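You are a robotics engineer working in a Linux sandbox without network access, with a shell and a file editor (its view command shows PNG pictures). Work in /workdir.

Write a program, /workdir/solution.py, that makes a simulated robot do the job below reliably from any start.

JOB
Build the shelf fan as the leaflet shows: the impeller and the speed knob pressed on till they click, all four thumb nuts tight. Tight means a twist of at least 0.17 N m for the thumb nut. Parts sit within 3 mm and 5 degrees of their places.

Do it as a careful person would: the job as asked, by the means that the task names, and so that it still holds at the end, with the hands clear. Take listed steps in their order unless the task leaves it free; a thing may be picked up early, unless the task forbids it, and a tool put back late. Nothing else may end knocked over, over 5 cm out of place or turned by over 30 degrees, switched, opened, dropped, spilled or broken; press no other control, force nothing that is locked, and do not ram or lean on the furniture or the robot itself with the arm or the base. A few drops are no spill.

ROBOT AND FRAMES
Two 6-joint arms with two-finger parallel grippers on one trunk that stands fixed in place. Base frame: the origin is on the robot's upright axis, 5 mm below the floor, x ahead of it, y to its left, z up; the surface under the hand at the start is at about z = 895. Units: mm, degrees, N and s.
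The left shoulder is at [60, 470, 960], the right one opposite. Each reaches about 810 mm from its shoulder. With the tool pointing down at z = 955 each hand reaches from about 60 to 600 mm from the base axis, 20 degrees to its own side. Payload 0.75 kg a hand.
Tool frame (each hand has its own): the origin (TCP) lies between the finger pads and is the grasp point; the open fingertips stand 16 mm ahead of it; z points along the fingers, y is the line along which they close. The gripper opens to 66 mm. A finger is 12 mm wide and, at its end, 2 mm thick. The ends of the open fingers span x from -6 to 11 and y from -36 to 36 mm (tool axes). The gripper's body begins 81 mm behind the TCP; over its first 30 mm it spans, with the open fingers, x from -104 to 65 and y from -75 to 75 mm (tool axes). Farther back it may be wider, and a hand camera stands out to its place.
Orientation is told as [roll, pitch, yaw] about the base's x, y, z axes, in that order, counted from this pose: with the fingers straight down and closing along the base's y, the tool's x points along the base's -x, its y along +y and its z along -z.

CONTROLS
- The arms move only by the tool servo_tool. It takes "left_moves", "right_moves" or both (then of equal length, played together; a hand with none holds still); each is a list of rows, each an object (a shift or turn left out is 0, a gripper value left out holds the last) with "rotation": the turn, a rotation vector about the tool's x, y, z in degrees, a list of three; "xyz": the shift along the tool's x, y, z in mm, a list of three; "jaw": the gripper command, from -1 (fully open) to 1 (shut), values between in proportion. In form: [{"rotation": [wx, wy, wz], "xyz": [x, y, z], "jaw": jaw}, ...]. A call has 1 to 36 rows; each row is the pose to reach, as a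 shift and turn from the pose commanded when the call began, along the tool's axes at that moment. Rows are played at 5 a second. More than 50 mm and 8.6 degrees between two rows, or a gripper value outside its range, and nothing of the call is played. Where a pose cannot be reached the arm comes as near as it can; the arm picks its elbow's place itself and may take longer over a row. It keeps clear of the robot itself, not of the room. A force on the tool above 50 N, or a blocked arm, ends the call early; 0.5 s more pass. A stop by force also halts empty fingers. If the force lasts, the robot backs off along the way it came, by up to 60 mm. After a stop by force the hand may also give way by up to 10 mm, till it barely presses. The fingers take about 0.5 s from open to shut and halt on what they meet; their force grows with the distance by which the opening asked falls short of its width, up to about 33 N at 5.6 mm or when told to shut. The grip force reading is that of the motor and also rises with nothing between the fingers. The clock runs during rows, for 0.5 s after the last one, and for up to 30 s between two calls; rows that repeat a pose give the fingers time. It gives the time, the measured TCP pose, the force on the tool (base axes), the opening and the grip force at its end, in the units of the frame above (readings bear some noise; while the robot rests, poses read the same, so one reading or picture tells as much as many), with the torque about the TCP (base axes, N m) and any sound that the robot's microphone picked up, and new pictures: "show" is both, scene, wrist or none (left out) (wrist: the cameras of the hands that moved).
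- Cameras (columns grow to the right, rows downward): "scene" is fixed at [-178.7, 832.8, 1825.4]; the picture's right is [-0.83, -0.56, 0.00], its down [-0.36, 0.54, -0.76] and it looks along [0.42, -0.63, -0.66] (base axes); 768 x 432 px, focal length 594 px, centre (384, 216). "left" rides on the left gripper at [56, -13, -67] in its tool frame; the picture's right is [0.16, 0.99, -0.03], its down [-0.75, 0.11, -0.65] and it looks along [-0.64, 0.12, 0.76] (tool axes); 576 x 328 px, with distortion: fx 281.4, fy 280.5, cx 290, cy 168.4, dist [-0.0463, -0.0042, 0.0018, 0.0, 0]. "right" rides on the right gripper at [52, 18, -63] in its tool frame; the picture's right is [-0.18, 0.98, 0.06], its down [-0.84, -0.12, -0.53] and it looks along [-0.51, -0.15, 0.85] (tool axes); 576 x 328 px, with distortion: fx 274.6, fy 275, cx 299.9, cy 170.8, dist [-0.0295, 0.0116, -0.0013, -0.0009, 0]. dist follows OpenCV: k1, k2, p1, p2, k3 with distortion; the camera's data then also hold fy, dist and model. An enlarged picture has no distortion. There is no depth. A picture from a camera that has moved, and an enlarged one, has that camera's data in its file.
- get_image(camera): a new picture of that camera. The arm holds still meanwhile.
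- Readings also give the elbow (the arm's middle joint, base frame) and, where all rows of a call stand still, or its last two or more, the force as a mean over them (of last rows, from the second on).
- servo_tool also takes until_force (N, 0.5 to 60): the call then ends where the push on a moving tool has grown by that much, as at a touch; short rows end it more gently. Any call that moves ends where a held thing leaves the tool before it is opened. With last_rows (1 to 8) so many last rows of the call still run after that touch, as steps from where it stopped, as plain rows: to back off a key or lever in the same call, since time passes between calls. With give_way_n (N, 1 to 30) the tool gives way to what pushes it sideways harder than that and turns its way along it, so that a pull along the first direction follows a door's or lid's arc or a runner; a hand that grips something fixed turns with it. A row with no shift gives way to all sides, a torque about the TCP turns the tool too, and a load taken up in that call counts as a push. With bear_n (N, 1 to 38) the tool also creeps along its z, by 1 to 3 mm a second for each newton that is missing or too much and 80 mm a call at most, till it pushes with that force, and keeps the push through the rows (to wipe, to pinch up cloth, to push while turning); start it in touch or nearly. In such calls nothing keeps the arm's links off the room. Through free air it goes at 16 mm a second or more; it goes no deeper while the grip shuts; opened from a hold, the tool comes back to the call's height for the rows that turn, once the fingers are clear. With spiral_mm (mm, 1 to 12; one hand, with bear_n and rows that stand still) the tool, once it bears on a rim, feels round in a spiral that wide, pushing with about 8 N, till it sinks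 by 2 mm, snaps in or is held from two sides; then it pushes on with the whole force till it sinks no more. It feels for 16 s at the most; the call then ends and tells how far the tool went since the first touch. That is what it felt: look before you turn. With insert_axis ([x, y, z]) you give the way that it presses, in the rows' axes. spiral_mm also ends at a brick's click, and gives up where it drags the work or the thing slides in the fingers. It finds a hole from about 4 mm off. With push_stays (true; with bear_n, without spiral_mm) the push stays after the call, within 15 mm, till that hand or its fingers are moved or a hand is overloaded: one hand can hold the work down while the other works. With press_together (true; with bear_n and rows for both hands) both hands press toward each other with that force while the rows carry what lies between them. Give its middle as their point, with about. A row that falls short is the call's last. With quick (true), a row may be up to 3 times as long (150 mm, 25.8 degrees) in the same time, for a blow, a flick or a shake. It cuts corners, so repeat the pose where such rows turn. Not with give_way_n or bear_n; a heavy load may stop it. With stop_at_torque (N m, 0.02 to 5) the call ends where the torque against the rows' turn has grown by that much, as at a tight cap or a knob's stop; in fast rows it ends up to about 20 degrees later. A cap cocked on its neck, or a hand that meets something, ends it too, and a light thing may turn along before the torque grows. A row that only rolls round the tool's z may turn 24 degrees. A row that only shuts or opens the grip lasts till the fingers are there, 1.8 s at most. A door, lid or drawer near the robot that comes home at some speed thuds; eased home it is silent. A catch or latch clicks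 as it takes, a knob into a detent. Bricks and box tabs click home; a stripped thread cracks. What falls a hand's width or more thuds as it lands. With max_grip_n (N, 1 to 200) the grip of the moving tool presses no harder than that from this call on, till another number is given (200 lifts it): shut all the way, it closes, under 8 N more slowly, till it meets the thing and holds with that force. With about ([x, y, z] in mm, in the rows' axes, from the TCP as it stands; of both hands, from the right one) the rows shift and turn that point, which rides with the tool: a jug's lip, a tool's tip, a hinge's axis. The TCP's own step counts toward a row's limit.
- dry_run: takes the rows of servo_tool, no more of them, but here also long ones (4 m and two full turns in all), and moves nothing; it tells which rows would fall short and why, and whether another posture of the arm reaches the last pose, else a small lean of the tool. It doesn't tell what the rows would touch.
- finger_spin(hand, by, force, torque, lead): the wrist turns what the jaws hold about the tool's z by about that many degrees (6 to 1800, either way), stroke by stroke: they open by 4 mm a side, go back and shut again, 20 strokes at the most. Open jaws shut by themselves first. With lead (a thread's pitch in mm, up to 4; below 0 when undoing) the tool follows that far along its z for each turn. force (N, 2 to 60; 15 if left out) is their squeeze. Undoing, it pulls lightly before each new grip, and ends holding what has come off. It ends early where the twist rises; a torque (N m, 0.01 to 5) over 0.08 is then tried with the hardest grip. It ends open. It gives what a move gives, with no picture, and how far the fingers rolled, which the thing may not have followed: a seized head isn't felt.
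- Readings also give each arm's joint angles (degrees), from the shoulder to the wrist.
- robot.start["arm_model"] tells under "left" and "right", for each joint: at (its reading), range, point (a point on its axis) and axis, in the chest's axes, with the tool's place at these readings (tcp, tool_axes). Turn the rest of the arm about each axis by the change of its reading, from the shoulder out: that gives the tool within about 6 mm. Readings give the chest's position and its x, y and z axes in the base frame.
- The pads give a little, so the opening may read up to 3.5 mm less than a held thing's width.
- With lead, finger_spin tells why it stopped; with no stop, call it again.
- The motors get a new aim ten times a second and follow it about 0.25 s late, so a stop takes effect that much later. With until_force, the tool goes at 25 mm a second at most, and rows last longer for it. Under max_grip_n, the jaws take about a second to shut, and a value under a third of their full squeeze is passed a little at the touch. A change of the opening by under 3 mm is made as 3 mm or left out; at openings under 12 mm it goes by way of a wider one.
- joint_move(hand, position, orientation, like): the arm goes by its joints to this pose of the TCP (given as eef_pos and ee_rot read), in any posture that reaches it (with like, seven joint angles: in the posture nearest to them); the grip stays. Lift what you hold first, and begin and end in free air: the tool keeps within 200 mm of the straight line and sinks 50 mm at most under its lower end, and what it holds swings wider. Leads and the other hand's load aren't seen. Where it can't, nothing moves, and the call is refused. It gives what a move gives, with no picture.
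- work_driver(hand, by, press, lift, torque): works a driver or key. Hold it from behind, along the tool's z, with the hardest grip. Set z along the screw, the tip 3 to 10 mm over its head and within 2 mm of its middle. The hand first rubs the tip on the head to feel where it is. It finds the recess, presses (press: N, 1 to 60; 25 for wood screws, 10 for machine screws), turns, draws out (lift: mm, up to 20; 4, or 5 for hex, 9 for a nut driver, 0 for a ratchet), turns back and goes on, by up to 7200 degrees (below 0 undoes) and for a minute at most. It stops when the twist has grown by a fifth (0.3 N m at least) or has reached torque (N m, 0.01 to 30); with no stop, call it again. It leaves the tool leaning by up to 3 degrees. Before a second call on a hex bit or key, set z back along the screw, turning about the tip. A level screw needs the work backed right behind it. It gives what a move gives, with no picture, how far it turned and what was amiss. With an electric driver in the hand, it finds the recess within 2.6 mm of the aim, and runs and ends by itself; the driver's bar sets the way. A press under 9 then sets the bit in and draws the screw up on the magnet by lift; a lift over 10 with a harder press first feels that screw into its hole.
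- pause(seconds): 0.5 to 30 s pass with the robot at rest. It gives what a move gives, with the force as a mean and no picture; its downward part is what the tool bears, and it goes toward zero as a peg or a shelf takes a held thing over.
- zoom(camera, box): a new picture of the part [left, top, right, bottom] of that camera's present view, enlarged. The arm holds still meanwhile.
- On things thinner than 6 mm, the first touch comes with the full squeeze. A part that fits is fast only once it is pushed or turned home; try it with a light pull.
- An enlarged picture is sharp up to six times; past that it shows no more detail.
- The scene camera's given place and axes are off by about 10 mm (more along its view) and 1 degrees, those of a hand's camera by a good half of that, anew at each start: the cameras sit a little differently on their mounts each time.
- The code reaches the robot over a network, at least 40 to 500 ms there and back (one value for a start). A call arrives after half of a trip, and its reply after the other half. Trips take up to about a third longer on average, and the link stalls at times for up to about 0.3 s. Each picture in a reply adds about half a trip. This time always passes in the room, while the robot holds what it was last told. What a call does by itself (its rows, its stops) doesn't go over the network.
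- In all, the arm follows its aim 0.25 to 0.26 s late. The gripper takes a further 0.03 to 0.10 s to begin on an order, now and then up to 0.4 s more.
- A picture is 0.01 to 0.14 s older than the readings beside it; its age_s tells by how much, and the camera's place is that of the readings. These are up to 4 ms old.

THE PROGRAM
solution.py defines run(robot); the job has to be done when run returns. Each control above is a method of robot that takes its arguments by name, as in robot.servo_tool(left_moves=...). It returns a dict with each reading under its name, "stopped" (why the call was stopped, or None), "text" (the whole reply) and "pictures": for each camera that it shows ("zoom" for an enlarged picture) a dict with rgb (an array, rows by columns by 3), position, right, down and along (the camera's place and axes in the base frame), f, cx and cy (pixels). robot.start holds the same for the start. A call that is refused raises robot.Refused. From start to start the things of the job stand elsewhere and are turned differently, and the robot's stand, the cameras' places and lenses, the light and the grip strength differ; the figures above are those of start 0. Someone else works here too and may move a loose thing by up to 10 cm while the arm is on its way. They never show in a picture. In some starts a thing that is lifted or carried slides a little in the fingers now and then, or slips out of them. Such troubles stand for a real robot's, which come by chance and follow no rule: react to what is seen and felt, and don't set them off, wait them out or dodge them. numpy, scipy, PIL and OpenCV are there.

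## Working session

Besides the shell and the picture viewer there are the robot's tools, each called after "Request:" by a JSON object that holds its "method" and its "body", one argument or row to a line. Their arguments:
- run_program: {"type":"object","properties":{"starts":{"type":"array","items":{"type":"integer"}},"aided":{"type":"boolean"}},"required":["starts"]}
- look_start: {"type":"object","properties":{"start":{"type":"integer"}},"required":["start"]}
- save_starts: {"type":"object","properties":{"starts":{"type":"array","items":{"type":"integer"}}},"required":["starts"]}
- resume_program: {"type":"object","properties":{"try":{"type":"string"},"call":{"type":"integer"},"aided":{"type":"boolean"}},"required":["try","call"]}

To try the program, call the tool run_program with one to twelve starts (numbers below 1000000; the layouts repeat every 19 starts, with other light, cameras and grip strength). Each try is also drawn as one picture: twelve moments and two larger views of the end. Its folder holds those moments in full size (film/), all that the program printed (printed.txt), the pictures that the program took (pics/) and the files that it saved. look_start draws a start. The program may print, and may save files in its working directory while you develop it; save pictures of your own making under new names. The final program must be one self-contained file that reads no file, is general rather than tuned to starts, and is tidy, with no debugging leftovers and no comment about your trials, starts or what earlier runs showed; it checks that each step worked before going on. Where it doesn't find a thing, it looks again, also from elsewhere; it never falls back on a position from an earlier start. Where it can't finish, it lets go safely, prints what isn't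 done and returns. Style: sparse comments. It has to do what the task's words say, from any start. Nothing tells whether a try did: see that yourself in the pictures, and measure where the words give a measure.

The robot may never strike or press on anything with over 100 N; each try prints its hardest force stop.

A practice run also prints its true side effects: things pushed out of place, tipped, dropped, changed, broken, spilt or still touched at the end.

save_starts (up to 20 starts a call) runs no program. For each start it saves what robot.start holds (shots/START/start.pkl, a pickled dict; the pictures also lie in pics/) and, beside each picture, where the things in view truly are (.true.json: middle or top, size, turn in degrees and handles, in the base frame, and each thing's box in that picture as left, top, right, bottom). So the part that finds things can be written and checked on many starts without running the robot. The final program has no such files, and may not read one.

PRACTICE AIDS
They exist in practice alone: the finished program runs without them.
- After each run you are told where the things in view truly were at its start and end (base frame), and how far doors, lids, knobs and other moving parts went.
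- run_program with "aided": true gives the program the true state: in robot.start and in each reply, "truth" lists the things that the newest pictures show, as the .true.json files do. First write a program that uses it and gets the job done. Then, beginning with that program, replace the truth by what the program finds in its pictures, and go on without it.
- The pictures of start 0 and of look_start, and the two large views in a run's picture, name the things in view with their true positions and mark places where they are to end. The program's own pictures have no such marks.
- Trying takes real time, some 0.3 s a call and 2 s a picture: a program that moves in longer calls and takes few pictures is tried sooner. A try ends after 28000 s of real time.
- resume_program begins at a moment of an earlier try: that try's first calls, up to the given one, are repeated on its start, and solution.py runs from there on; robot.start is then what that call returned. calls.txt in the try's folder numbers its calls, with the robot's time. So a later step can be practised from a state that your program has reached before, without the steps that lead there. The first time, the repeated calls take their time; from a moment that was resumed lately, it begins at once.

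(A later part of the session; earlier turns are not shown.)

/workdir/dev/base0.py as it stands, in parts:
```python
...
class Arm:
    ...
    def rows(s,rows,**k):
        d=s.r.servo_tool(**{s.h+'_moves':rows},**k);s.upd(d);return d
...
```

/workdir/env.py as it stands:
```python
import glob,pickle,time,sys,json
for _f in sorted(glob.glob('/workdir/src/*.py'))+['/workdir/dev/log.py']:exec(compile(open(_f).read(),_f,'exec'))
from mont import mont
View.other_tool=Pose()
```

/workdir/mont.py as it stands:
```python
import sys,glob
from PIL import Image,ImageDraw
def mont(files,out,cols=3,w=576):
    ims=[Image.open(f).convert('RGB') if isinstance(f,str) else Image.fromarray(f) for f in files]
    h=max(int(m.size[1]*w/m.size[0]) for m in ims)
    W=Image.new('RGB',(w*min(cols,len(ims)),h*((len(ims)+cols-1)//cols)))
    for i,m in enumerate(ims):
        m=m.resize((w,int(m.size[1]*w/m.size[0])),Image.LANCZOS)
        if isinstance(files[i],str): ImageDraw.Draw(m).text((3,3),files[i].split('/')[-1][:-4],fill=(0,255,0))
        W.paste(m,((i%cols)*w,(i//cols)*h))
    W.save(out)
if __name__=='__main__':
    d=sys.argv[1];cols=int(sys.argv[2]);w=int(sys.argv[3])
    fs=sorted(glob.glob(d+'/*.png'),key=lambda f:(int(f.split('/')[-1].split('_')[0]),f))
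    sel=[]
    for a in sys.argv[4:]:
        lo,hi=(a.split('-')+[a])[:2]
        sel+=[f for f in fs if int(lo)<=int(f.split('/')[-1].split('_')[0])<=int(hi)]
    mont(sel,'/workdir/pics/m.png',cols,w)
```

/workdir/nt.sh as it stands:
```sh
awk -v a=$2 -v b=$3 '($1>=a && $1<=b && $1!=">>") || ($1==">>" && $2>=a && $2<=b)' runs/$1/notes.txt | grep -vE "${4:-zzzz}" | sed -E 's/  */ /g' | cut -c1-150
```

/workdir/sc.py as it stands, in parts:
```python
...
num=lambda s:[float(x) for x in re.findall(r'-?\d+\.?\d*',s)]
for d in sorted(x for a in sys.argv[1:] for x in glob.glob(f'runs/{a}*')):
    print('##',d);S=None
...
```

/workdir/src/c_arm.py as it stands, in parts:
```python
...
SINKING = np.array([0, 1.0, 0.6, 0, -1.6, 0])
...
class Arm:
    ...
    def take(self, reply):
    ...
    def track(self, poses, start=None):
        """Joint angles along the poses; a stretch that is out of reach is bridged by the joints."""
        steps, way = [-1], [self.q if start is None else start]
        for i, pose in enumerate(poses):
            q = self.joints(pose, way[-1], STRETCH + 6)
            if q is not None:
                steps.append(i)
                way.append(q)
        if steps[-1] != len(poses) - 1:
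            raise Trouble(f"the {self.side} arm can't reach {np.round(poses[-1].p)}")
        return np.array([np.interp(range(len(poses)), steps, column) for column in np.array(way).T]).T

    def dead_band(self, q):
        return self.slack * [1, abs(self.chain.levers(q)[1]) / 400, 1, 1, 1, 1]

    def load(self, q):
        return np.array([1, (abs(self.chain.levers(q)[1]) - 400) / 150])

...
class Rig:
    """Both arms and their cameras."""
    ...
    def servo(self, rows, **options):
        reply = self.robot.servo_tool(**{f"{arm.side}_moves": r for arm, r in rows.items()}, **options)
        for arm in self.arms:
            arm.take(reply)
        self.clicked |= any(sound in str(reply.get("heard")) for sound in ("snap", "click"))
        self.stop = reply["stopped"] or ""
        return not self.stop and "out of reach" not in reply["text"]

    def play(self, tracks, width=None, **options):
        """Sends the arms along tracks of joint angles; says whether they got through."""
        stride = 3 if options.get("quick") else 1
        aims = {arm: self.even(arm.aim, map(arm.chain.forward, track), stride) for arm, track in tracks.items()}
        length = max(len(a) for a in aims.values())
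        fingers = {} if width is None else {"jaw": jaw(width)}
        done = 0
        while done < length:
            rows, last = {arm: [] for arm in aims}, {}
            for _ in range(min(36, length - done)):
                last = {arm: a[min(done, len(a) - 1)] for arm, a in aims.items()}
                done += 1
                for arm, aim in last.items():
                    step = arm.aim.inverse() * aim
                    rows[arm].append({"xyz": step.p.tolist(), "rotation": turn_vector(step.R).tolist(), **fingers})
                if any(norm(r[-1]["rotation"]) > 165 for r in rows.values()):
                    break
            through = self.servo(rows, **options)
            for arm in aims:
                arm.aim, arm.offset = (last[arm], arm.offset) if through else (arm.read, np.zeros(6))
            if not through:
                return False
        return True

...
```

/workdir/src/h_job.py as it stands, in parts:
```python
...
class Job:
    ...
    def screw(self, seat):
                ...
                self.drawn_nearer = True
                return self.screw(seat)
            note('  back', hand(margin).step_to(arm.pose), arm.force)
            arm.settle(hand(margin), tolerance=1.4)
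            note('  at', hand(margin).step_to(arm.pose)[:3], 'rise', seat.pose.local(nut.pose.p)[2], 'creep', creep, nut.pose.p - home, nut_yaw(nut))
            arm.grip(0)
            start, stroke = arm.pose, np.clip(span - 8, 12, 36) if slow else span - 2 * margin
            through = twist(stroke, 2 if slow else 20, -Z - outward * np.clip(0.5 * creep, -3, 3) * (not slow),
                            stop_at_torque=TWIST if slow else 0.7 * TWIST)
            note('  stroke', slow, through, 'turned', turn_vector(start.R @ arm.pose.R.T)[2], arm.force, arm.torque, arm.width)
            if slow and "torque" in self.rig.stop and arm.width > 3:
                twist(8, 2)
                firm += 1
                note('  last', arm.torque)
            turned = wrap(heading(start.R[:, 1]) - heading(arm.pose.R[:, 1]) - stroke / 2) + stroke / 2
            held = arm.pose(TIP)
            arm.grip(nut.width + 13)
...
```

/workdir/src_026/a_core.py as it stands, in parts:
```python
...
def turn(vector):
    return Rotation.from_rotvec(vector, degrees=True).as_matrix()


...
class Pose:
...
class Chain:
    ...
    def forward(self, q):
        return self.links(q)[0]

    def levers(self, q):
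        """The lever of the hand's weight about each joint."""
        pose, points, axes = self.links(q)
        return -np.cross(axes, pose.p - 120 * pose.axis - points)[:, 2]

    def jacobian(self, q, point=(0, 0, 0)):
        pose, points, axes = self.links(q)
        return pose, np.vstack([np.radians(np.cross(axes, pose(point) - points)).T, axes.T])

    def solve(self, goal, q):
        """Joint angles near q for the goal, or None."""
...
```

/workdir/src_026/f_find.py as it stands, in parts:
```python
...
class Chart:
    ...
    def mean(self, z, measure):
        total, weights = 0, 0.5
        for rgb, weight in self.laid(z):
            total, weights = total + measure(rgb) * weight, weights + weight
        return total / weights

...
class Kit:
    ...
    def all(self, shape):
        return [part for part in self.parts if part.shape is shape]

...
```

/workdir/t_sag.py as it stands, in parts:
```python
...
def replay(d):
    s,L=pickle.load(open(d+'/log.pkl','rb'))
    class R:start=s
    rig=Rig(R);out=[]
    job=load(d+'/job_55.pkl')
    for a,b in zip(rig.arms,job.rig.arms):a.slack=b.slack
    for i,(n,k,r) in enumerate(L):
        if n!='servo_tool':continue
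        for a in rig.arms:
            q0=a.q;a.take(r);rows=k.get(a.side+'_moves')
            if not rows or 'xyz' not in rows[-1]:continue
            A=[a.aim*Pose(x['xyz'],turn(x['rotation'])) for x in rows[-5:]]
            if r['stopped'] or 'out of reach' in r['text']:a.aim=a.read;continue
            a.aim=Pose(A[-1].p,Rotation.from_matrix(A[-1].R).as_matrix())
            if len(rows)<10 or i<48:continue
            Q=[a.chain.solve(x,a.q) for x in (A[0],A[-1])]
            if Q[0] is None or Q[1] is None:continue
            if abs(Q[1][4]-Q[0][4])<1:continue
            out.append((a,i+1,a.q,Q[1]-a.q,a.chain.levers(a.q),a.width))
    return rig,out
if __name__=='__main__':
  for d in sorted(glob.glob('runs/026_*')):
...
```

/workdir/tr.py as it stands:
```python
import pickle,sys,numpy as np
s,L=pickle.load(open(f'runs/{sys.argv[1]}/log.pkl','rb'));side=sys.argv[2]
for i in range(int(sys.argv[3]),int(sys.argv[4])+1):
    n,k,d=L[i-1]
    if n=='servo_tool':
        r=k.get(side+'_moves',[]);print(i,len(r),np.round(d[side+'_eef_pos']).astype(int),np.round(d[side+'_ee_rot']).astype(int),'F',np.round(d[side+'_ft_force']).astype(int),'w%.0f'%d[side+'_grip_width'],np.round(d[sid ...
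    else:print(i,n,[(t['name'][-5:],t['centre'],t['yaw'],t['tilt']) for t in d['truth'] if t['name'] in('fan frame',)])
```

```bash
cd /workdir && bash nt.sh 027_start110 921 935 | cut -c1-130 ; python tr.py 027_start110 left 921 934; bash nt.sh 027_start113 590 612 "spring" | cut -c1-130 ; python tr.py 027_start113 left 598 612
```

```text
 921 1753 refit thumb nut q 0.7 ev 15.31 [490.09 20.69 949.64] tilt 0.51 wob 0.15
 921 1753 by [-0.8 -1. 0.75 -0.34 0.38 -0. ]
 921 1753 seated? True [ 0.88 -0.8 5.59] 0.51
 921 1753 screw left 30 110.0
 922 1761 arrive right [ 1.72 -2.44 1.96] -1.24 [0.57 0.18 0.25 0.21 0.12 0.76]
 923 1766 arrive left [-1.03 -2.77 23.54] 1.03 [-0.41 1.52 1.07 0.6 -0.3 -0.38]
 923 1766 settle [-0.55 -3.15 31.78] [1.39 1.85 0.08]
 924 1769 settle [-0.46 -1.39 6.94] [-0.56 0.55 0.15]
 925 1770 settle [ 0.14 -1.58 2.64] [-0.62 0.61 0.01]
 927 1773 refit thumb nut q 0.72 ev 12.19 [490.09 20.9 949.67] tilt 0.52 wob 0.07
 927 1773 by [ 0. 0.21 0.04 -0. 0.02 -0. ]
 927 1773 back [ 1.71 -1.89 36.99 -2.48 -2.66 0.22] [ 0.8 -1.8 0.5]
 927 1773 settle [ 2.41 -2.51 37.29] [ 2.48 2.66 -0.22]
 928 1777 settle [-1.28 -0.31 1.6 ] [0.85 1.14 0.21]
 928 1777 at [-1.58 -0.06 1.48] rise 5.62 creep -0.15 [0. 0.21 0.04] 179.0
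 930 1780 stroke 0 True turned 94.19 [-6.6 4.2 -6.9] [ 0. -0.05 0.1 ] 22.8
 931 1782 spring [-1.13 1.46 -7. ] [0. 0. 0. 0. 0. 0.] [-0.12 1.16 1.51 0.46 -0.55 0.03]
 933 1786 refit thumb nut q 0.24 ev 5.26 [489.21 23.01 948.88] tilt 0.52 wob 0.22
 933 1786 by [-0.89 2.11 -0.79 0. -0. 0. ]
 933 1786 TROUBLE the thumb nut is not where it was
921 zoom [('frame', [541.0, -28.0, 923.0], 177.0, 0)]
922 0 [ 256  405 1076] [ -2   0 -18] F [0 0 0] w66 [-29 114]
923 20 [ 488   26 1012] [ -1 -31 -45] F [ 1 -1  2] w37 [33 57]
924 11 [489  28 987] [  0 -29 -45] F [-1  1  1] w37 [35 58]
925 4 [489  27 983] [  0 -29 -45] F [0 0 2] w37 [35 58]
926 9 [ 490   26 1007] [ -3 -32   4] F [ 1 -2  0] w37 [44 38]
927 zoom [('frame', [541.0, -28.0, 923.0], 177.0, 0)]
928 12 [487  28 972] [ -1 -30   3] F [ 3 -4  3] w37 [44 44]
929 1 [487  28 972] [ -1 -30   3] F [ 2 -3  4] w23 [44 44]
930 7 [493  32 988] [  0 -32 -93] F [-7  4 -7] w23 [45 40]
931 1 [492  33 981] [ -1 -31 -93] F [ 2 -1  1] w37 [45 42]
932 11 [488  26 974] [  0 -30   6] F [ 5 -6  2] w37 [48 37]
933 zoom [('frame', [541.0, -25.0, 926.0], 177.0, 1)]
934 2 [488  26 974] [  0 -29   7] F [-5  8 -3] w37 [48 35]
 590 1263 stroke 0 True turned 79.7 [-6.8 3.1 1.1] [ 0.08 -0.36 0.09] 22.1
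 593 1267 refit thumb nut q 0.73 ev 18.86 [597.41 46.58 957.76] tilt 0.23 wob 0.03
 593 1267 by [ 0.01 0.15 -0.09 -0.01 0.01 0. ]
 593 1267 back [ 0.37 -0.32 1.48 -0.23 -0. -0.02] [-2.1 3.4 0. ]
 593 1267 settle [ 0.37 -0.38 1.48] [0.23 0. 0.02]
 593 1267 at [ 0.37 -0.32 1.48] rise 1.16 creep 0.91 [ 1.16 -0. -3.29] 164.0
 595 1272 stroke 0 True turned 80.04 [-5.1 4.1 -0.2] [ 0.29 -0.09 0.07] 21.8
 598 1276 refit thumb nut q 0.73 ev 18.86 [596.53 46.91 957.58] tilt 0.23 wob 0.09
 598 1276 by [-0.88 0.32 -0.18 0. 0.01 0. ]
 598 1276 back [ 1.3 -0.47 1.95 0.05 0.28 0.03] [ 1.5 -0.8 1.8]
 598 1276 settle [ 1.24 -0.46 1.91] [-0.05 -0.28 -0.03]
 598 1276 at [ 1.3 -0.47 1.95] rise 0.98 creep 0.02 [ 0.28 0.32 -3.47] 90.0
 600 1280 stroke 0 True turned 79.78 [-6.7 4. 1.2] [ 0.11 -0.33 0.03] 22.1
 >> 602 stopped in row 7 (left hand): the arm was blocked (hand on something outside); the commanded pose is now the measured one
 603 1283 refit thumb nut q 0.73 ev 16.66 [597.18 45.64 956.98] tilt 0.23 wob 0.14
 603 1283 by [ 0.65 -1.27 -0.6 0. 0.02 0. ]
 603 1283 back [ -0.77 9.85 -1.8 10.89 0.69 -29.04] [ 2. -1. 3.5]
 603 1283 settle [-1.48 7.13 -2.13] [-10.89 -0.69 29.04]
 >> 604 stopped in row 6 (left hand): the arm was blocked (hand on something outside); the commanded pose is now the measured one
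 604 1286 settle [-2.91 8.86 0.38] [-11. -0.82 10.07]
 605 1288 settle [-1.36 0.95 3.34] [ 1.05 -0.23 0.64]
 606 1290 settle [2.27 2.22 0.64] [ 0.58 -0.05 -0.63]
 607 1291 settle [0.45 0.29 1.11] [-0.26 0.15 0.11]
 607 1291 at [0.42 0.26 1.08] rise 0.38 creep 1.32 [ 0.93 -0.95 -4.08] 13.0
 609 1295 stroke 0 True turned 80.31 [-8. 4.8 -5.4] [ 0.25 -0.44 0.1 ] 21.8
 612 1299 refit thumb nut q 0.11 ev 2.41 [596.62 46. 956.18] tilt 0.23 wob 0.19
 612 1299 by [-0.56 0.36 -0.8 0. -0. 0. ]
 612 1299 TROUBLE the thumb nut is not where it was
598 zoom [('frame', [544.0, 5.0, 935.0], 176.0, 0)]
599 1 [588  42 987] [  8 -52  -7] F [-2  1  0] w22 [52 36]
600 6 [592  51 971] [  7 -46 -86] F [-7  4  1] w22 [51 37]
601 1 [591  50 972] [  7 -46 -86] F [-1  0  0] w36 [51 37]
602 10 [585  50 979] [ 22 -44 -47] F [ 2 -1  4] w36 [40 57]
603 zoom [('frame', [545.0, 4.0, 935.0], 176.0, 0)]
604 6 [584  48 985] [ 24 -47 -29] F [-1 -2  6] w36 [48 43]
605 5 [585  42 988] [  6 -52  -6] F [-6  7 -2] w36 [50 40]
606 4 [589  43 985] [  6 -52  -6] F [-6  6 -1] w36 [52 37]
607 3 [587  41 986] [  8 -52  -7] F [-4  5  0] w36 [52 37]
608 1 [587  40 986] [  8 -52  -7] F [-4  7  1] w22 [52 37]
609 6 [590  52 974] [  7 -48 -86] F [-8  5 -5] w22 [50 40]
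610 1 [589  50 978] [  6 -49 -86] F [-4  3 -2] w36 [50 40]
611 11 [586  39 987] [  4 -52  -5] F [-2  2  0] w36 [50 39]
612 zoom [('frame', [554.0, 3.0, 938.0], 175.0, 2)]
```

```bash
cd /workdir && cat > t_band.py <<'E'
exec(open('env.py').read())
def replay(d):
    s,L=pickle.load(open(d+'/log.pkl','rb'))
    class R:start=s
    rig=Rig(R);out=[]
    job=load(d+'/job_55.pkl')
    for a,b in zip(rig.arms,job.rig.arms):a.slack=b.slack
    for i,(n,k,r) in enumerate(L):
        if n!='servo_tool':continue
        for a in rig.arms:
            q0=a.q;a.take(r);rows=k.get(a.side+'_moves')
            if not rows or 'xyz' not in rows[-1]:continue
            A=[a.aim]+[a.aim*Pose(x['xyz'],turn(x['rotation'])) for x in rows]
            if r['stopped'] or 'out of reach' in r['text']:a.aim=a.read;continue
            a.aim=Pose(A[-1].p,Rotation.from_matrix(A[-1].R).as_matrix())
            if i<48:continue
            Q=[a.q]
            for x in A[::-1][:12]:
                q=a.chain.solve(x,Q[-1])
                if q is None:break
                Q.append(q)
            out.append(dict(a=a,i=i+1,q0=q0,q=a.q,Q=np.array(Q[:0:-1]),lv=abs(a.chain.levers(a.q)[1]),n=len(rows),k=k,F=a.force,w=a.width))
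    return rig,out
if __name__=='__main__':
  for d in sys.argv[1:]:
    rig,out=replay('runs/'+d)
    for a in rig.arms[:1]:
        print(d,a.side,'slack',a.slack)
        for j in (1,2):
          for name,sel in (('short',lambda o:o['n']<=11 and not o['k'].get('quick')),('quick',lambda o:o['k'].get('quick') and 'stop_at_torque' not in o['k']),('long',lambda o:o['n']>11 and not o['k'].get('quick'))):
            for sg in (1,-1):
                O=[o for o in out if o['a'] is a and sel(o) and len(o['Q'])>2 and (sg*(o['q'][j]-o['q0'][j])>0.4 if name=='short' else sg*(o['Q'][-1,j]-o['Q'][-min(5,len(o['Q'])),j])>0.3)]
                E=np.array([o['Q'][-1,j]-o['q'][j] for o in O]);Lv=np.array([o['lv'] for o in O])
                if len(O):print('  j',j,name,'%+d'%sg,*['| %3d: %5.2f±%.2f (%3d)'%(Lv[m].mean(),np.median(E[m]),E[m].std(),m.sum()) for m in (Lv<400,(Lv>=400)&(Lv<500),(Lv>=500)&(Lv<580),Lv>=580) if m.sum()>0])
E
python t_band.py 027_start100 027_start110 027_start113 027_start109
```

```text
027_start100 left slack [0.21 0.85 0.99 0.39 0.35 0.14]
  j 1 short +1 | 341:  0.36±0.08 (  5) | 449:  0.25±0.22 (  9) | 557:  0.20±0.39 ( 10) | 600: -0.10±0.60 ( 31)
  j 1 short -1 | 350: -0.67±0.23 (  2) | 461: -1.40±0.12 (  5) | 547: -1.56±0.42 (  7) | 597: -1.48±0.69 ( 31)
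  j 1 quick +1 | 627:  1.56±0.00 (  1)
  j 1 quick -1 | 577: -2.37±0.00 (  1) | 605: -1.72±0.61 ( 58)
  j 1 long +1 | 299:  0.42±0.41 (  8) | 451:  0.13±0.13 ( 12) | 551:  0.31±0.48 ( 69) | 593:  0.19±0.53 ( 16)
  j 1 long -1 | 595: -1.21±0.00 (  1)
  j 2 short +1 | 356:  0.35±0.10 (  5) | 462:  0.46±0.29 (  8) | 554:  0.73±0.27 ( 16) | 603:  0.97±0.70 (114)
  j 2 short -1 | 350: -0.73±0.05 (  2) | 467: -0.42±0.29 (  6) | 553: -0.24±1.01 (  8) | 600:  0.11±1.00 ( 48)
  j 2 quick +1 | 577:  1.13±0.00 (  1) | 604:  1.07±0.86 ( 73)
  j 2 quick -1 | 627:  0.42±0.00 (  1)
  j 2 long +1 | 299:  0.24±0.47 (  8) | 451:  0.43±0.20 ( 12) | 551:  0.53±0.72 ( 69) | 594:  0.54±0.88 ( 16)
  j 2 long -1 | 585:  1.08±0.00 (  1)
027_start110 left slack [0.51 0.46 0.57 0.1  0.19 0.28]
  j 1 short +1 | 354: -0.24±0.06 (  3) | 485: -0.45±0.13 (  4) | 549:  0.72±0.67 ( 21) | 601: -0.50±0.60 (  6)
  j 1 short -1 | 354: -0.52±0.72 (  2) | 484: -2.01±0.16 (  3) | 561: -1.12±0.63 ( 20) | 613: -1.85±0.39 ( 10)
  j 1 quick -1 | 571: -0.00±0.71 ( 44) | 616: -0.98±0.50 ( 34)
  j 1 long +1 | 243:  0.11±0.64 (  8) | 472: -0.37±0.18 (  8) | 532:  0.39±0.79 ( 61) | 606: -0.82±0.20 (  3)
  j 1 long -1 | 602: -1.37±0.02 (  2)
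  j 2 short +1 | 354:  0.02±0.13 (  4) | 483:  0.21±0.21 (  6) | 559:  0.36±0.66 ( 63) | 610: -0.62±0.71 ( 41)
  j 2 short -1 | 355: -0.74±0.00 (  1) | 484: -0.68±0.11 (  3) | 560:  0.11±0.98 ( 23) | 608: -0.72±0.91 ( 21)
  j 2 quick +1 | 571:  1.07±0.72 ( 44) | 616: -0.32±0.90 ( 36)
  j 2 long +1 | 243: -0.40±0.28 (  8) | 472: -0.19±0.46 (  8) | 534:  0.03±0.83 ( 64) | 604: -0.82±0.45 (  5)
027_start113 left slack [0.31 0.49 0.5  0.1  0.11 0.45]
  j 1 short +1 | 376: -0.19±0.09 (  5) | 418:  0.14±0.16 (  5) | 536: -0.28±0.17 (  7) | 597: -0.10±0.87 ( 26)
  j 1 short -1 | 373: -1.09±0.12 (  3) | 421: -1.42±0.20 (  2) | 546: -1.64±0.74 (  5) | 596: -2.04±1.02 ( 22)
  j 1 quick +1 | 594: -0.05±0.00 (  1)
  j 1 quick -1 | 610: -1.08±0.69 ( 27)
  j 1 long +1 | 311:  0.01±0.43 ( 12) | 434: -0.32±0.22 (  5) | 554:  0.09±0.81 ( 80) | 592:  0.47±0.85 ( 17)
  j 1 long -1 | 587: -1.49±0.00 (  1)
  j 2 short +1 | 372:  0.17±0.23 ( 10) | 421:  0.13±0.15 (  5) | 549: -0.05±0.36 ( 20) | 596: -0.12±0.57 ( 82)
  j 2 short -1 | 373: -0.93±0.22 (  3) | 421: -0.76±0.13 (  2) | 547: -1.08±0.35 (  7) | 599: -1.18±0.83 ( 30)
  j 2 quick +1 | 609:  0.06±0.92 ( 31)
  j 2 quick -1 | 594: -0.65±0.00 (  1)
  j 2 long +1 | 311:  0.02±0.31 ( 12) | 434:  0.10±0.17 (  5) | 554: -0.25±0.86 ( 79) | 591: -0.67±0.55 ( 18)
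  j 2 long -1 | 564: -0.97±0.00 (  1)
027_start109 left slack [0.17 0.58 0.46 0.27 0.1  0.1 ]
  j 1 short +1 | 324:  0.29±0.09 (  7) | 434:  0.50±0.16 (  5) | 548:  0.48±0.24 ( 18) | 615: -0.11±0.11 (  5)
  j 1 short -1 | 326: -0.77±0.08 (  3) | 438: -0.92±0.32 (  2) | 544: -0.96±0.75 ( 19) | 612: -1.49±0.52 ( 39)
  j 1 quick -1 | 563: -1.01±0.33 ( 22) | 616: -0.80±0.58 (159)
  j 1 long +1 | 288:  0.52±0.67 ( 16) | 455:  0.50±0.20 (  5) | 540:  0.54±0.47 ( 35) | 609: -0.15±0.27 (  6)
  j 1 long -1 | 566: -1.05±0.26 (  4) | 619: -1.74±0.48 (  2)
  j 2 short +1 | 326:  0.29±0.15 (  6) | 427:  0.37±0.05 (  4) | 558:  0.51±0.47 ( 68) | 610:  0.53±0.77 (125)
  j 2 short -1 | 326: -0.67±0.05 (  3) | 438: -0.72±0.17 (  2) | 550: -0.69±0.77 ( 21) | 611:  0.41±0.98 ( 33)
  j 2 quick +1 | 563:  1.07±0.56 ( 22) | 615:  0.51±0.89 (160)
  j 2 long +1 | 288:  0.12±0.53 ( 16) | 455:  0.12±0.20 (  5) | 542:  0.18±0.56 ( 39) | 611:  0.76±0.39 (  8)
```

```bash
cd /workdir && grep -E "arrive left|>> .*stopped|stroke . False" runs/027_start110/notes.txt | sed -E 's/  */ /g' | cut -c1-110 | awk 'NR%2==0 || /stopped|False/' | head -64
```

```text
 52 116 arrive left [ -1.64 -1.12 -20.93] 1.11 [-0.68 -1.4 -0.86 1.57 0.4 -0.09]
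 56 134 arrive left [ 0.42 6.26 -0.35] 0.86 [ 0.17 0.71 -1.48 1.17 0.65 -0.56]
 60 144 arrive left [3.05 4.27 1.41] 0.75 [ 0.33 -0.02 0.48 1.07 -0.09 0.28]
 86 192 arrive left [-5. -1.91 -4.08] 1.12 [-0.88 0.73 -2.09 1.28 1. -0.13]
 91 203 arrive left [ 1.48 1.87 -0.53] -0.23 [-0.3 0.1 -0.23 1.25 0.39 -0.51]
 102 227 arrive left [-2.68 1.81 -7.47] 0.97 [-0.5 -0.35 -0.66 1.2 -0.01 0.01]
 110 244 arrive left [ 2. 3.06 -7.04] 0.94 [-0.06 -0.47 -0.44 1.13 -0.14 0.19]
 119 269 arrive left [-2.36 -1.94 -2.67] 0.78 [-0.7 -0.48 0.19 1.12 -0.25 -0.44]
 123 280 arrive left [-0.77 2.12 -6.35] 0.91 [-0.38 0.12 -1.53 1.09 0.44 -0.35]
 127 289 arrive left [ 2.53 0.19 -0.36] 0.74 [-0.19 -0.62 1. 1.1 -0.54 -0.16]
 167 377 arrive left [-2.94 -1.01 -1.74] 0.58 [-0.73 -0.02 -0.4 1.19 -0.26 -0.77]
 171 386 arrive left [3.03 2.29 3.42] 0.59 [ 0.03 0.07 0.49 1.3 -0.25 -0.88]
 198 434 arrive left [-1.24 -1.08 -2.6 ] 0.87 [-0.54 -0.23 -0.08 1.01 -0.01 -0.23]
 203 446 arrive left [2.08 2.62 4.44] 0.58 [-0.03 0.28 0.39 0.98 -0.02 -0.17]
 215 472 arrive left [-0.71 -1.76 -2.34] 0.98 [-0.55 -0.37 0.23 1.19 0.1 0.15]
 224 490 arrive left [ 2.68 2.99 -0.12] 0.92 [-0.03 0.37 -0.7 1.21 0.34 0.03]
 255 555 arrive left [-1.68 -3. 1.59] 0.94 [-0.71 -0.28 0.61 1.13 -0.4 -0.13]
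 259 566 arrive left [3.88 5.58 3.41] 0.97 [ 0.34 0.2 0.38 1.64 -0.45 -0.06]
 294 635 arrive left [-2.71 -0.74 -1.47] 1.08 [-0.62 0.39 -0.98 1.16 0.43 0.11]
 299 646 arrive left [ 1.9 1.75 -1.23] 0.45 [-0.15 -0.01 -0.22 1.1 0.26 -0.5 ]
 310 667 arrive left [-2.35 0.34 -4.49] 0.99 [-0.49 -0.15 -0.52 0.94 0.1 0.12]
 322 690 arrive left [ 2.08 2.11 -0.66] 0.9 [-0.16 0.76 -1.53 1.28 1.06 0.11]
 429 901 arrive left [-2.18 0.32 -0.09] 1.32 [-0.28 0.22 -0.17 1.09 -0.57 0.32]
 635 1247 stroke 0 False turned 69.44 [-0.8 0.1 -0.4] [-0.08 0.11 0.01] 22.4
 642 1260 stroke 6 False turned 9.8 [-0.1 0.7 -0.8] [-0.03 -0.04 -0.16] 22.4
 >> 661 stopped in row 19 (left hand): the held thing left the tool; the commanded pose is now the measured on
 661 1300 stroke 5 False turned 33.01 [ 0.9 -0.1 -0.1] [-0.02 -0.03 -0.03] 0.0
 666 1307 stroke 6 False turned 0.57 [-5.5 5.9 -1.4] [-0.07 0.03 -0.1 ] 23.2
 670 1315 arrive left [ 0.55 2.72 18.96] 0.98 [ 0.16 2.13 -0.78 0.17 0.97 -0.01]
 872 1658 stroke 0 False turned 72.61 [2.4 3.4 3.4] [-0.2 0.01 -0.27] 22.4
 884 1679 stroke 6 False turned 18.87 [ 0.6 1. -0.2] [-0.02 0.04 -0.11] 22.4
 >> 885 stopped in row 6 (right hand): the held thing left the tool; the commanded pose is now the measured on
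 890 1690 stroke 6 False turned 15.58 [-1.4 -0.3 -3. ] [-0.03 -0.03 -0.2 ] 22.4
 923 1766 arrive left [-1.03 -2.77 23.54] 1.03 [-0.41 1.52 1.07 0.6 -0.3 -0.38]
 940 1801 arrive left [ 4.32 1.64 23.52] 1.02 [ 0.29 1.5 1.05 0.38 -0.07 0.14]
 958 1838 arrive left [ 5.25 3.77 22.65] 0.95 [ 0.52 1.58 0.81 0.31 -0.13 0.37]
 976 1874 arrive left [ 4.65 2.23 20.45] 0.95 [ 0.42 1.26 1.01 0.14 -0.2 0.18]
 993 1909 arrive left [ 4.38 2.14 20.84] 0.89 [ 0.39 1.36 0.88 0.18 -0.07 0.05]
1010 1942 arrive left [ 5.09 4.39 16.17] 0.97 [ 0.61 1.11 0.63 0.04 -0.1 0.29]
1033 1985 arrive left [ 4.35 1.13 20.16] 0.97 [0.3 1.26 0.89 0.16 0.23 0.11]
1049 2017 arrive left [ 4.27 1.14 20.53] 0.97 [ 0.28 1.21 1.09 0.21 -0. 0.01]
1066 2052 arrive left [ 4.21 2.44 16.47] 0.96 [ 0.5 1.15 0.52 -0.26 0.29 0.43]
1083 2085 arrive left [ 4.96 3.59 18.34] 0.94 [ 0.59 1.22 0.77 -0.13 0.01 0.42]
1160 2217 stroke 0 False turned 69.76 [ 2. -1.6 4. ] [ 0.03 0.12 -0.2 ] 22.4
1171 2237 stroke 6 False turned 10.54 [-3.2 2.6 0.2] [-0.04 -0.09 0.04] 22.4
1183 2257 stroke 6 False turned 12.13 [-2.6 2.5 -0.3] [-0.2 0.01 -0.12] 22.4
1187 2266 arrive left [0.37 2.48 8.62] 0.76 [ 0.19 0.94 -0.06 0.08 0.09 -0.19]
1193 2279 arrive left [-2.22 -0.87 6.49] 0.93 [-0.46 0.39 0.35 0.68 -0.4 -0.61]
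1199 2290 arrive left [1.45 2.15 3.57] 0.75 [ 0.36 0.28 0.16 -0.21 0. -0.02]
1209 2308 stroke 0 False turned 5.19 [-3.8 4. -1.3] [-0.02 0.03 -0.23] 22.4
1225 2339 stroke 5 False turned 2.9 [-5.9 5.8 0. ] [-0.09 -0.09 -0.16] 23.2
1234 2356 stroke 6 False turned 22.71 [-2.1 2.4 -0.6] [-0.06 -0.16 0.03] 22.8
1241 2370 arrive left [0.2 3.27 6.22] 0.76 [ 0.41 0.86 -0.36 -0.27 0.15 -0.05]
1247 2383 arrive left [0.48 0.82 9.41] 0.81 [ 0.1 0.37 1.09 -0.01 -0.53 -0.32]
1253 2394 arrive left [-0.58 -3.41 10.04] 0.94 [-0.36 0.6 0.49 0.28 0.07 -0.59]
1261 2408 stroke 0 False turned 20.0 [-5. 4.4 -1.3] [-0.01 0.02 -0.1 ] 22.8
1279 2440 stroke 5 False turned 3.38 [-5.6 4.8 0.8] [-0.04 -0.1 -0.11] 22.8
1297 2474 stroke 5 False turned 3.19 [-4.6 4.4 0.2] [-0.11 -0.07 -0.04] 22.8
1301 2484 arrive left [0.74 1.57 9.54] 0.85 [ 0.13 0.65 0.59 0.13 -0.15 -0.39]
1307 2496 arrive left [-2.37 -2.53 5.69] 1.03 [-0.54 -0.39 1.66 0.6 -1.14 -0.36]
```

```bash
cd /workdir && cat > t_G.py <<'E'
exec(open('env.py').read())
def replay(d):
    s,L=pickle.load(open(d+'/log.pkl','rb'))
    class R:start=s
    rig=Rig(R);out=[]
    job=load(d+'/job_55.pkl')
    for a,b in zip(rig.arms,job.rig.arms):a.slack=b.slack;a.ep=0
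    for i,(n,k,r) in enumerate(L):
        if n!='servo_tool':continue
        for a in rig.arms:
            q0=a.q;a.take(r);rows=k.get(a.side+'_moves')
            if not rows or 'xyz' not in rows[-1]:continue
            A=[a.aim*Pose(x['xyz'],turn(x['rotation'])) for x in rows[-5:]]
            if r['stopped'] or 'out of reach' in r['text']:a.aim=a.read;a.ep=i+1;continue
            a.aim=Pose(A[-1].p,Rotation.from_matrix(A[-1].R).as_matrix())
            if len(rows)<10 or i<48 or k.get('quick'):continue
            Q=[a.chain.solve(x,a.q) for x in (A[0],A[-1])]
            if Q[0] is None or Q[1] is None or not -1.9<Q[1][4]-Q[0][4]<-1.3:continue
            e=Q[1]-a.q-a.dead_band(a.q)*np.sign(SINKING)
            out.append((a,a.ep,np.r_[e,(a.chain.jacobian(a.q)[1]@-e)[2],abs(a.chain.levers(a.q)[1])]))
    return s,rig,out
if __name__=='__main__':
  for d in sorted(x for a in sys.argv[1:] for x in glob.glob(f'runs/{a}*')):
    s,rig,out=replay(d)
    for a in rig.arms:
        print(d[-3:],a.side[0],s[a.side+'_eef_pos'],s[a.side+'_ee_rot'])
        for ep in sorted({o[1] for o in out if o[0] is a})[:5]:
            E=np.array([o[2] for o in out if o[0] is a and o[1]==ep and o[2][-1]>450])
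            if len(E)>2:print('    ep %4d n %2d'%(ep,len(E)),np.median(E,0)[:6].round(1),'z %.0f±%.0f'%(np.median(E[:,6]),E[:,6].std()))
E
python t_G.py 026_start9 026_start103 026_start105 026_start107 027_start109
```

```text
103 l [313.6, 165.3, 1098.7] [1.0, 0.8, -0.2]
    ep    0 n 14 [ 0.1 -0.8 -0.   0.1 -0.3  0.1] z -6±3
103 r [273.9, -92.3, 1098.5] [-1.1, 0.7, 0.3]
    ep    0 n 24 [ 0.1 -0.5 -0.3 -0.4 -0.   0.3] z -6±2
    ep  513 n  7 [ 0.3  0.3 -0.5 -0.1  0.5  0.3] z -1±3
    ep  839 n  7 [ 0.3 -0.3  1.3 -0.  -0.7  1.1] z -1±3
105 l [269.9, 106.2, 1134.4] [1.1, 0.7, -0.2]
    ep    0 n 16 [ 0.  -0.7 -0.2 -0.3 -0.1 -0. ] z -8±2
105 r [289.5, -204.8, 1112.1] [-0.9, 0.8, 0.1]
    ep    0 n 35 [ 0.1 -0.7  0.3 -0.2 -0.3  0.1] z -5±2
    ep  590 n  4 [ 0.5 -0.2 -0.  -0.3  0.   1. ] z -1±1
    ep  738 n  3 [ 0.2  1.  -2.4  0.2  1.5  0.7] z -1±1
    ep  873 n  4 [ 0.2  0.1 -0.2 -0.2  0.4  0.4] z -0±1
    ep 1042 n  5 [ 0.3  0.2 -0.3 -0.1  0.2  0.9] z -1±1
107 l [384.0, 391.4, 1113.3] [0.4, 1.2, 0.0]
    ep    0 n 20 [ 0.1 -0.9 -0.1  0.6 -0.1  0.1] z -9±3
    ep  467 n  7 [-0.1 -0.4  0.2  0.3  0.2 -0.5] z -2±1
107 r [300.1, -470.8, 1155.7] [0.1, 0.9, -0.5]
    ep    0 n 17 [-0.1 -1.1  0.5  0.8 -0.7  0.1] z -3±6
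t95 l [288.4, 207.0, 1114.6] [0.9, 0.8, -0.1]
    ep    0 n 17 [-0.1 -0.9 -0.1 -0.1 -0.  -0.1] z -10±2
    ep  470 n  3 [-0.3 -0.7 -0.1  0.3  0.1 -0.1] z -7±2
    ep  662 n  3 [-0.2  0.3 -1.3  0.2  1.1 -0.4] z -5±1
t95 r [300.0, -469.3, 1155.5] [-0.1, 1.1, -0.1]
    ep    0 n 12 [-0.4 -1.1  0.9  1.2 -0.9 -0.2] z -6±6
t97 l [269.2, 106.8, 1139.4] [1.0, 0.7, -0.3]
    ep    0 n 22 [ 0.1 -0.6  0.2 -0.3 -0.1  0.1] z -5±2
t97 r [276.2, -85.3, 1116.9] [-1.1, 0.7, 0.5]
    ep    0 n 35 [ 0.2 -0.6 -0.  -0.3 -0.2  0.2] z -5±2
    ep  567 n  3 [ 0.1 -0.1 -0.2 -0.3  0.3  0.7] z -1±1
    ep  729 n  5 [-0.1  0.1 -0.7  0.4  0.3  0.5] z -3±1
    ep  932 n  5 [ 0.4  0.1 -0.9 -0.4  0.9  0.6] z -4±1
    ep 1101 n  5 [ 0.3 -0.1 -0.2 -0.1  0.2  1. ] z -3±1
109 l [299.8, 188.7, 1117.2] [0.9, 0.8, -0.2]
    ep    0 n 14 [ 0.2 -0.7  0.1 -0.3 -0.2  0.2] z -7±2
    ep  200 n 18 [-0.  -0.2 -0.3  0.4  0.1  0.1] z -4±3
    ep 1157 n  7 [-0.3  0.3 -1.1  0.2  0.9 -0.4] z -2±1
    ep 1606 n  5 [-0.   0.1 -0.6 -0.3  0.3 -0.7] z -2±0
109 r [280.0, -70.9, 1115.7] [-1.2, 0.7, 0.3]
    ep    0 n 26 [-0.6 -0.3  2.   0.1 -1.4  0.2] z 10±9
```

```bash
cd /workdir && cat > t_G2.py <<'E'
exec(open('env.py').read())
def replay(d,fix):
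    s,L=pickle.load(open(d+'/log.pkl','rb'))
    class R:start=s
    rig=Rig(R);out=[]
    job=load(d+'/job_55.pkl')
    for a,b in zip(rig.arms,job.rig.arms):a.slack=b.slack;a.ep=0
    for i,(n,k,r) in enumerate(L):
        if n!='servo_tool':continue
        for a in rig.arms:
            q0=a.q;a.take(r);rows=k.get(a.side+'_moves')
            if not rows or 'xyz' not in rows[-1]:continue
            A=[a.aim*Pose(x['xyz'],turn(x['rotation'])) for x in rows[-5:]]
            if r['stopped'] or 'out of reach' in r['text']:a.aim=a.read;a.ep=i+1;continue
            a.aim=Pose(A[-1].p,Rotation.from_matrix(A[-1].R).as_matrix())
            if i==44 and fix:a.aim=a.chain.forward((q0+a.q)/2-2.5*np.array((1,1,-1,1,1,1)))
            if len(rows)<10 or i<45 or k.get('quick'):continue
            Q=[a.chain.solve(x,a.q) for x in (A[0],A[-1])]
            if Q[0] is None or Q[1] is None or not -1.9<Q[1][4]-Q[0][4]<-1.3:continue
            e=Q[1]-a.q-a.dead_band(a.q)*np.sign(SINKING)
            out.append((a,a.ep,np.r_[(a.chain.jacobian(a.q)[1]@-e),abs(a.chain.levers(a.q)[1])]))
    return s,rig,out
if __name__=='__main__':
  Z_=[[],[],[]]
  for d in sorted(x for a in sys.argv[1:] for x in glob.glob(f'runs/{a}*')):
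    R=[replay(d,f) for f in (0,1)]
    for k in (0,1):
        t=[]
        for f in (0,1):
            a=R[f][1].arms[k];E=np.array([o[2] for o in R[f][2] if o[0] is a and o[1]==0 and o[2][-1]>450])
            if len(E)>1:t.append('z %3.0f±%.0f'%(np.median(E[:,2]),E[:,2].std()));Z_[f].append(np.median(E[:,2]))
        later=[]
        for ep in sorted({o[1] for o in R[1][2] if o[0] is a and o[1]}):
            E=np.array([o[2] for o in R[1][2] if o[0] is a and o[1]==ep and o[2][-1]>450])
            if len(E):later.append(round(np.median(E[:,2])))
        Z_[2]+=later
        print(d[-3:],a.side[0],*t,later[:8])
  for z in Z_:print(np.mean(z),np.std(z))
E
python t_G2.py 023 026 027
```

```text
t59 l z  -5±3 z  -4±3 []
t59 r z  -7±2 z  -5±2 []
t60 l z  -7±2 z  -4±2 []
t60 r z  -7±2 z  -5±2 []
t69 l z  -7±2 z  -4±2 []
t69 r z -11±3 z  -4±2 []
t74 l z  -9±2 z  -6±2 []
t74 r z  -4±2 z  -3±2 []
100 l z -12±4 z  -8±4 [-15]
100 r z  -5±3 z  -5±2 [-3]
103 l z  -6±3 z  -4±3 [4]
103 r z  -6±2 z  -4±2 [-1, -1]
105 l z  -8±2 z  -8±3 []
105 r z  -4±2 z  -1±2 [-1, -1, 0, -1]
107 l z  -9±3 z  -5±3 [-2, -7, -2]
107 r z  -3±7 z   3±6 []
110 l z -24±5 z  -7±3 []
110 r z -10±3 z  -7±2 []
113 l z -16±4 z  -3±2 []
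113 r z  -9±2 z  -6±2 []
t95 l z -10±2 z  -7±2 [-7, -5, -6]
t95 r z  -7±7 z  -1±7 []
t97 l z  -5±2 z  -3±2 []
t97 r z  -5±2 z  -4±2 [-1, -3, -4, -3]
100 l z -15±3 z -11±3 [-15, -14, -12, -10, -11, -11, -12, -12]
100 r z  -3±3 z  -3±3 []
109 l z  -7±2 z  -4±3 [-4, -2, -3, -2, -3]
109 r z  10±9 z  13±10 []
110 l z -19±5 z  -3±2 [4, -4, -2, -6]
110 r z  -9±3 z  -9±3 [-8]
113 l z -15±5 z  -3±3 [-4, -2]
113 r z  -5±2 z  -4±2 []
-8.109593312142971 5.5846919343971
-3.9711646682744584 3.883628972046463
-5.558139534883721 4.999080499551406
```

```bash
cd /workdir && sed -i "s/^            if not rows or 'xyz' not in rows\[-1\]:continue/            if r['stopped']:a.aim=a.read;a.ep=i+1;continue\n&/" t_G2.py && python t_G2.py 026 027 | tail -27; cat > t_txt.py <<'E'
import pickle,glob,re,collections
C=collections.Counter()
for d in glob.glob('runs/02[3-7]*'):
    s,L=pickle.load(open(d+'/log.pkl','rb'))
    for n,k,r in L:
        if n!='servo_tool':continue
        grip=all('xyz' not in x for kk,v in k.items() if kk.endswith('moves') for x in v)
        for l in r['text'].split('\n'):
            if not l.startswith(('time_s','left_','right_','chest')):C[(grip,bool(r['stopped']),re.sub(r'-?[\d.]+|left|right','#',l)[:230])]+=1
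for k,v in C.most_common():print(v,k)
E
python t_txt.py
```

```text
100 l z -13±3 z -11±3 [-20, -15]
100 r z  -5±3 z  -5±2 [-3]
103 l z  -7±3 z  -5±3 [-13, -11]
103 r z  -6±2 z  -4±2 [-3, -8, -3, -7]
105 l z  -8±2 z  -8±3 []
105 r z  -4±2 z  -1±2 [-1, -1, 0, -1]
107 l z  -9±3 z  -5±3 [-2, -7, -2]
107 r z -12±3 z  -4±2 [-4, -8, -8, -10]
110 l z -24±5 z  -7±3 []
110 r z -10±3 z  -7±2 []
113 l z -16±4 z  -3±2 []
113 r z  -9±2 z  -6±2 []
t95 l z -10±2 z  -7±2 [-7, -5, -6]
t95 r z  -9±4 z  -3±3 [-10, -12, -9]
t97 l z  -5±2 z  -3±2 []
t97 r z  -5±2 z  -4±2 [-1, -3, -4, -3]
100 l z -15±3 z -11±3 [-15, -14, -12, -10, -11, -11, -12, -12]
100 r z  -3±3 z  -3±3 []
109 l z  -7±2 z  -4±3 [-4, -2, -3, -2, -3]
109 r z  -6±0 z  -5±0 [-9, -13, -10, -9, -8]
110 l z -19±5 z  -3±2 [-9, -4, -2, -6]
110 r z -10±3 z  -9±3 [-16, -8]
113 l z -15±5 z  -3±3 [-4, -2]
113 r z  -5±2 z  -4±2 []
-9.653719690129137 4.910919864192579
-5.070875685052438 2.444537030999746
-7.416666666666667 4.63785750344081
14943 (False, False, "# joints allow a turn about the tool's z of: [#, #]")
3133 (True, False, "# joints allow a turn about the tool's z of: [#, #]")
1414 (False, False, 'stops so far: #')
298 (True, False, 'stops so far: #')
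189 (False, True, "# joints allow a turn about the tool's z of: [#, #]")
164 (False, True, 'stopped in row # (# hand): the torque grew by the amount asked; the commanded pose is now the measured one')
58 (False, True, 'stops so far: #')
43 (False, False, 'heard: thud')
28 (False, False, 'heard: snap')
9 (False, True, 'stopped in row # (# hand): the arm was blocked (hand on something outside); the commanded pose is now the measured one')
9 (False, True, 'stopped in row # (# hand): the held thing # the tool; the commanded pose is now the measured one')
7 (False, True, 'stopped in row # (# hand): the arm was blocked; the commanded pose is now the measured one')
2 (False, True, 'heard: thud')
```

```bash
cd /workdir && cat env.py; ls runs/027_start100/pics | tail -4; cat runs/027_start100/pics/$(ls runs/027_start100/pics | grep json | tail -1) | cut -c1-600; tail -3 runs/027_start100/calls.txt | cut -c1-200; for s in 026_start100 026_start110 027_start100 027_start110 027_start113; do echo $s $(ls runs/$s/job_* | sed 's/.*job_//' | sort -n | tail -2); grep "group" runs/$s/notes.txt | awk '$1>400{printf "%s:%s ", $1, $7}'; echo; done
```

```text
import glob,pickle,time,sys,json
for _f in sorted(glob.glob('/workdir/src/*.py'))+['/workdir/dev/log.py']:exec(compile(open(_f).read(),_f,'exec'))
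from mont import mont
View.other_tool=Pose()
998_zoom.json
998_zoom.png
999_zoom.json
999_zoom.png
{"position": [382.4, -2.3, 1039.0], "right": [0.0023, 0.9865, -0.1639], "down": [0.2981, 0.1559, 0.9417], "along": [0.9545, -0.0511, -0.2938], "f": 1451.5, "cx": -96.7, "cy": 61.9, "age_s": 0.027}
1113 1815.5 s zoom
1114 1816.7 s zoom
1115 1821.8 s servo_tool
026_start100 347.pkl 388.pkl
426:0.59 478:0.36 481:0.37 619:0.32 621:0.34 623:0.24 628:0.3 630:0.24 632:0.25 637:0.3 639:0.33 641:0.25 646:0.31 648:0.24 650:0.24 655:0.29 657:0.34 659:0.26 664:0.29 666:0.25 668:0.23 673:0.31 675:0.24 677:0.22 682:0.31 684:0.33 686:0.23 691:0.3 693:0.25 695:0.27 697:0.3 699:0.25 701:0.26 
026_start110 338.pkl 372.pkl
409:0.53 431:0.49 454:0.36 457:0.33 459:0.38 479:0.27 481:0.21 483:0.24 485:0.24 487:0.22 489:0.22 494:0.24 496:0.22 498:0.23 500:0.25 502:0.22 504:0.24 506:0.24 508:0.23 510:0.24 512:0.24 514:0.23 516:0.22 518:0.24 520:0.23 522:0.22 527:0.24 529:0.23 531:0.23 536:0.23 538:0.22 540:0.23 
027_start100 343.pkl 377.pkl
403:0.56 580:0.33 582:0.35 585:0.3 668:0.42 729:0.39 764:0.42 767:0.38 770:0.45 773:0.43 809:0.41 812:0.37 815:0.45 818:0.41 851:0.41 854:0.36 857:0.44 860:0.43 890:0.41 893:0.38 896:0.44 899:0.42 936:0.42 939:0.37 942:0.45 945:0.44 981:0.43 984:0.38 987:0.45 990:0.45 1029:0.43 1032:0.37 1035:0.45 1038:0.44 1068:0.43 1071:0.4 1074:0.45 1077:0.44 1107:0.43 1110:0.39 1113:0.44 
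027_start110 672.pkl 896.pkl
426:0.51 671:0.47 707:0.51 895:0.53 920:0.58 938:0.44 956:0.45 974:0.46 991:0.44 1008:0.45 1031:0.45 1047:0.45 1064:0.43 1081:0.44 1188:0.43 1191:0.4 1194:0.41 1197:0.45 1200:0.41 1239:0.43 1242:0.4 1245:0.39 1248:0.44 1251:0.41 1302:0.43 1305:0.4 1308:0.36 
027_start113 355.pkl 384.pkl
440:0.55 617:0.34 619:0.39 622:0.34 674:0.33 676:0.37 679:0.34 681:0.34 683:0.39 686:0.34 723:0.35 782:0.25 784:0.25 786:0.33 788:0.25 790:0.23 792:0.34 794:0.25 796:0.25 798:0.33 800:0.26 802:0.23 804:0.34 806:0.26 808:0.22 810:0.33 812:0.26 814:0.23 816:0.33 818:0.25 820:0.23 822:0.34 824:0.25 826:0.23 828:0.34 830:0.25 832:0.25 834:0.33 
```

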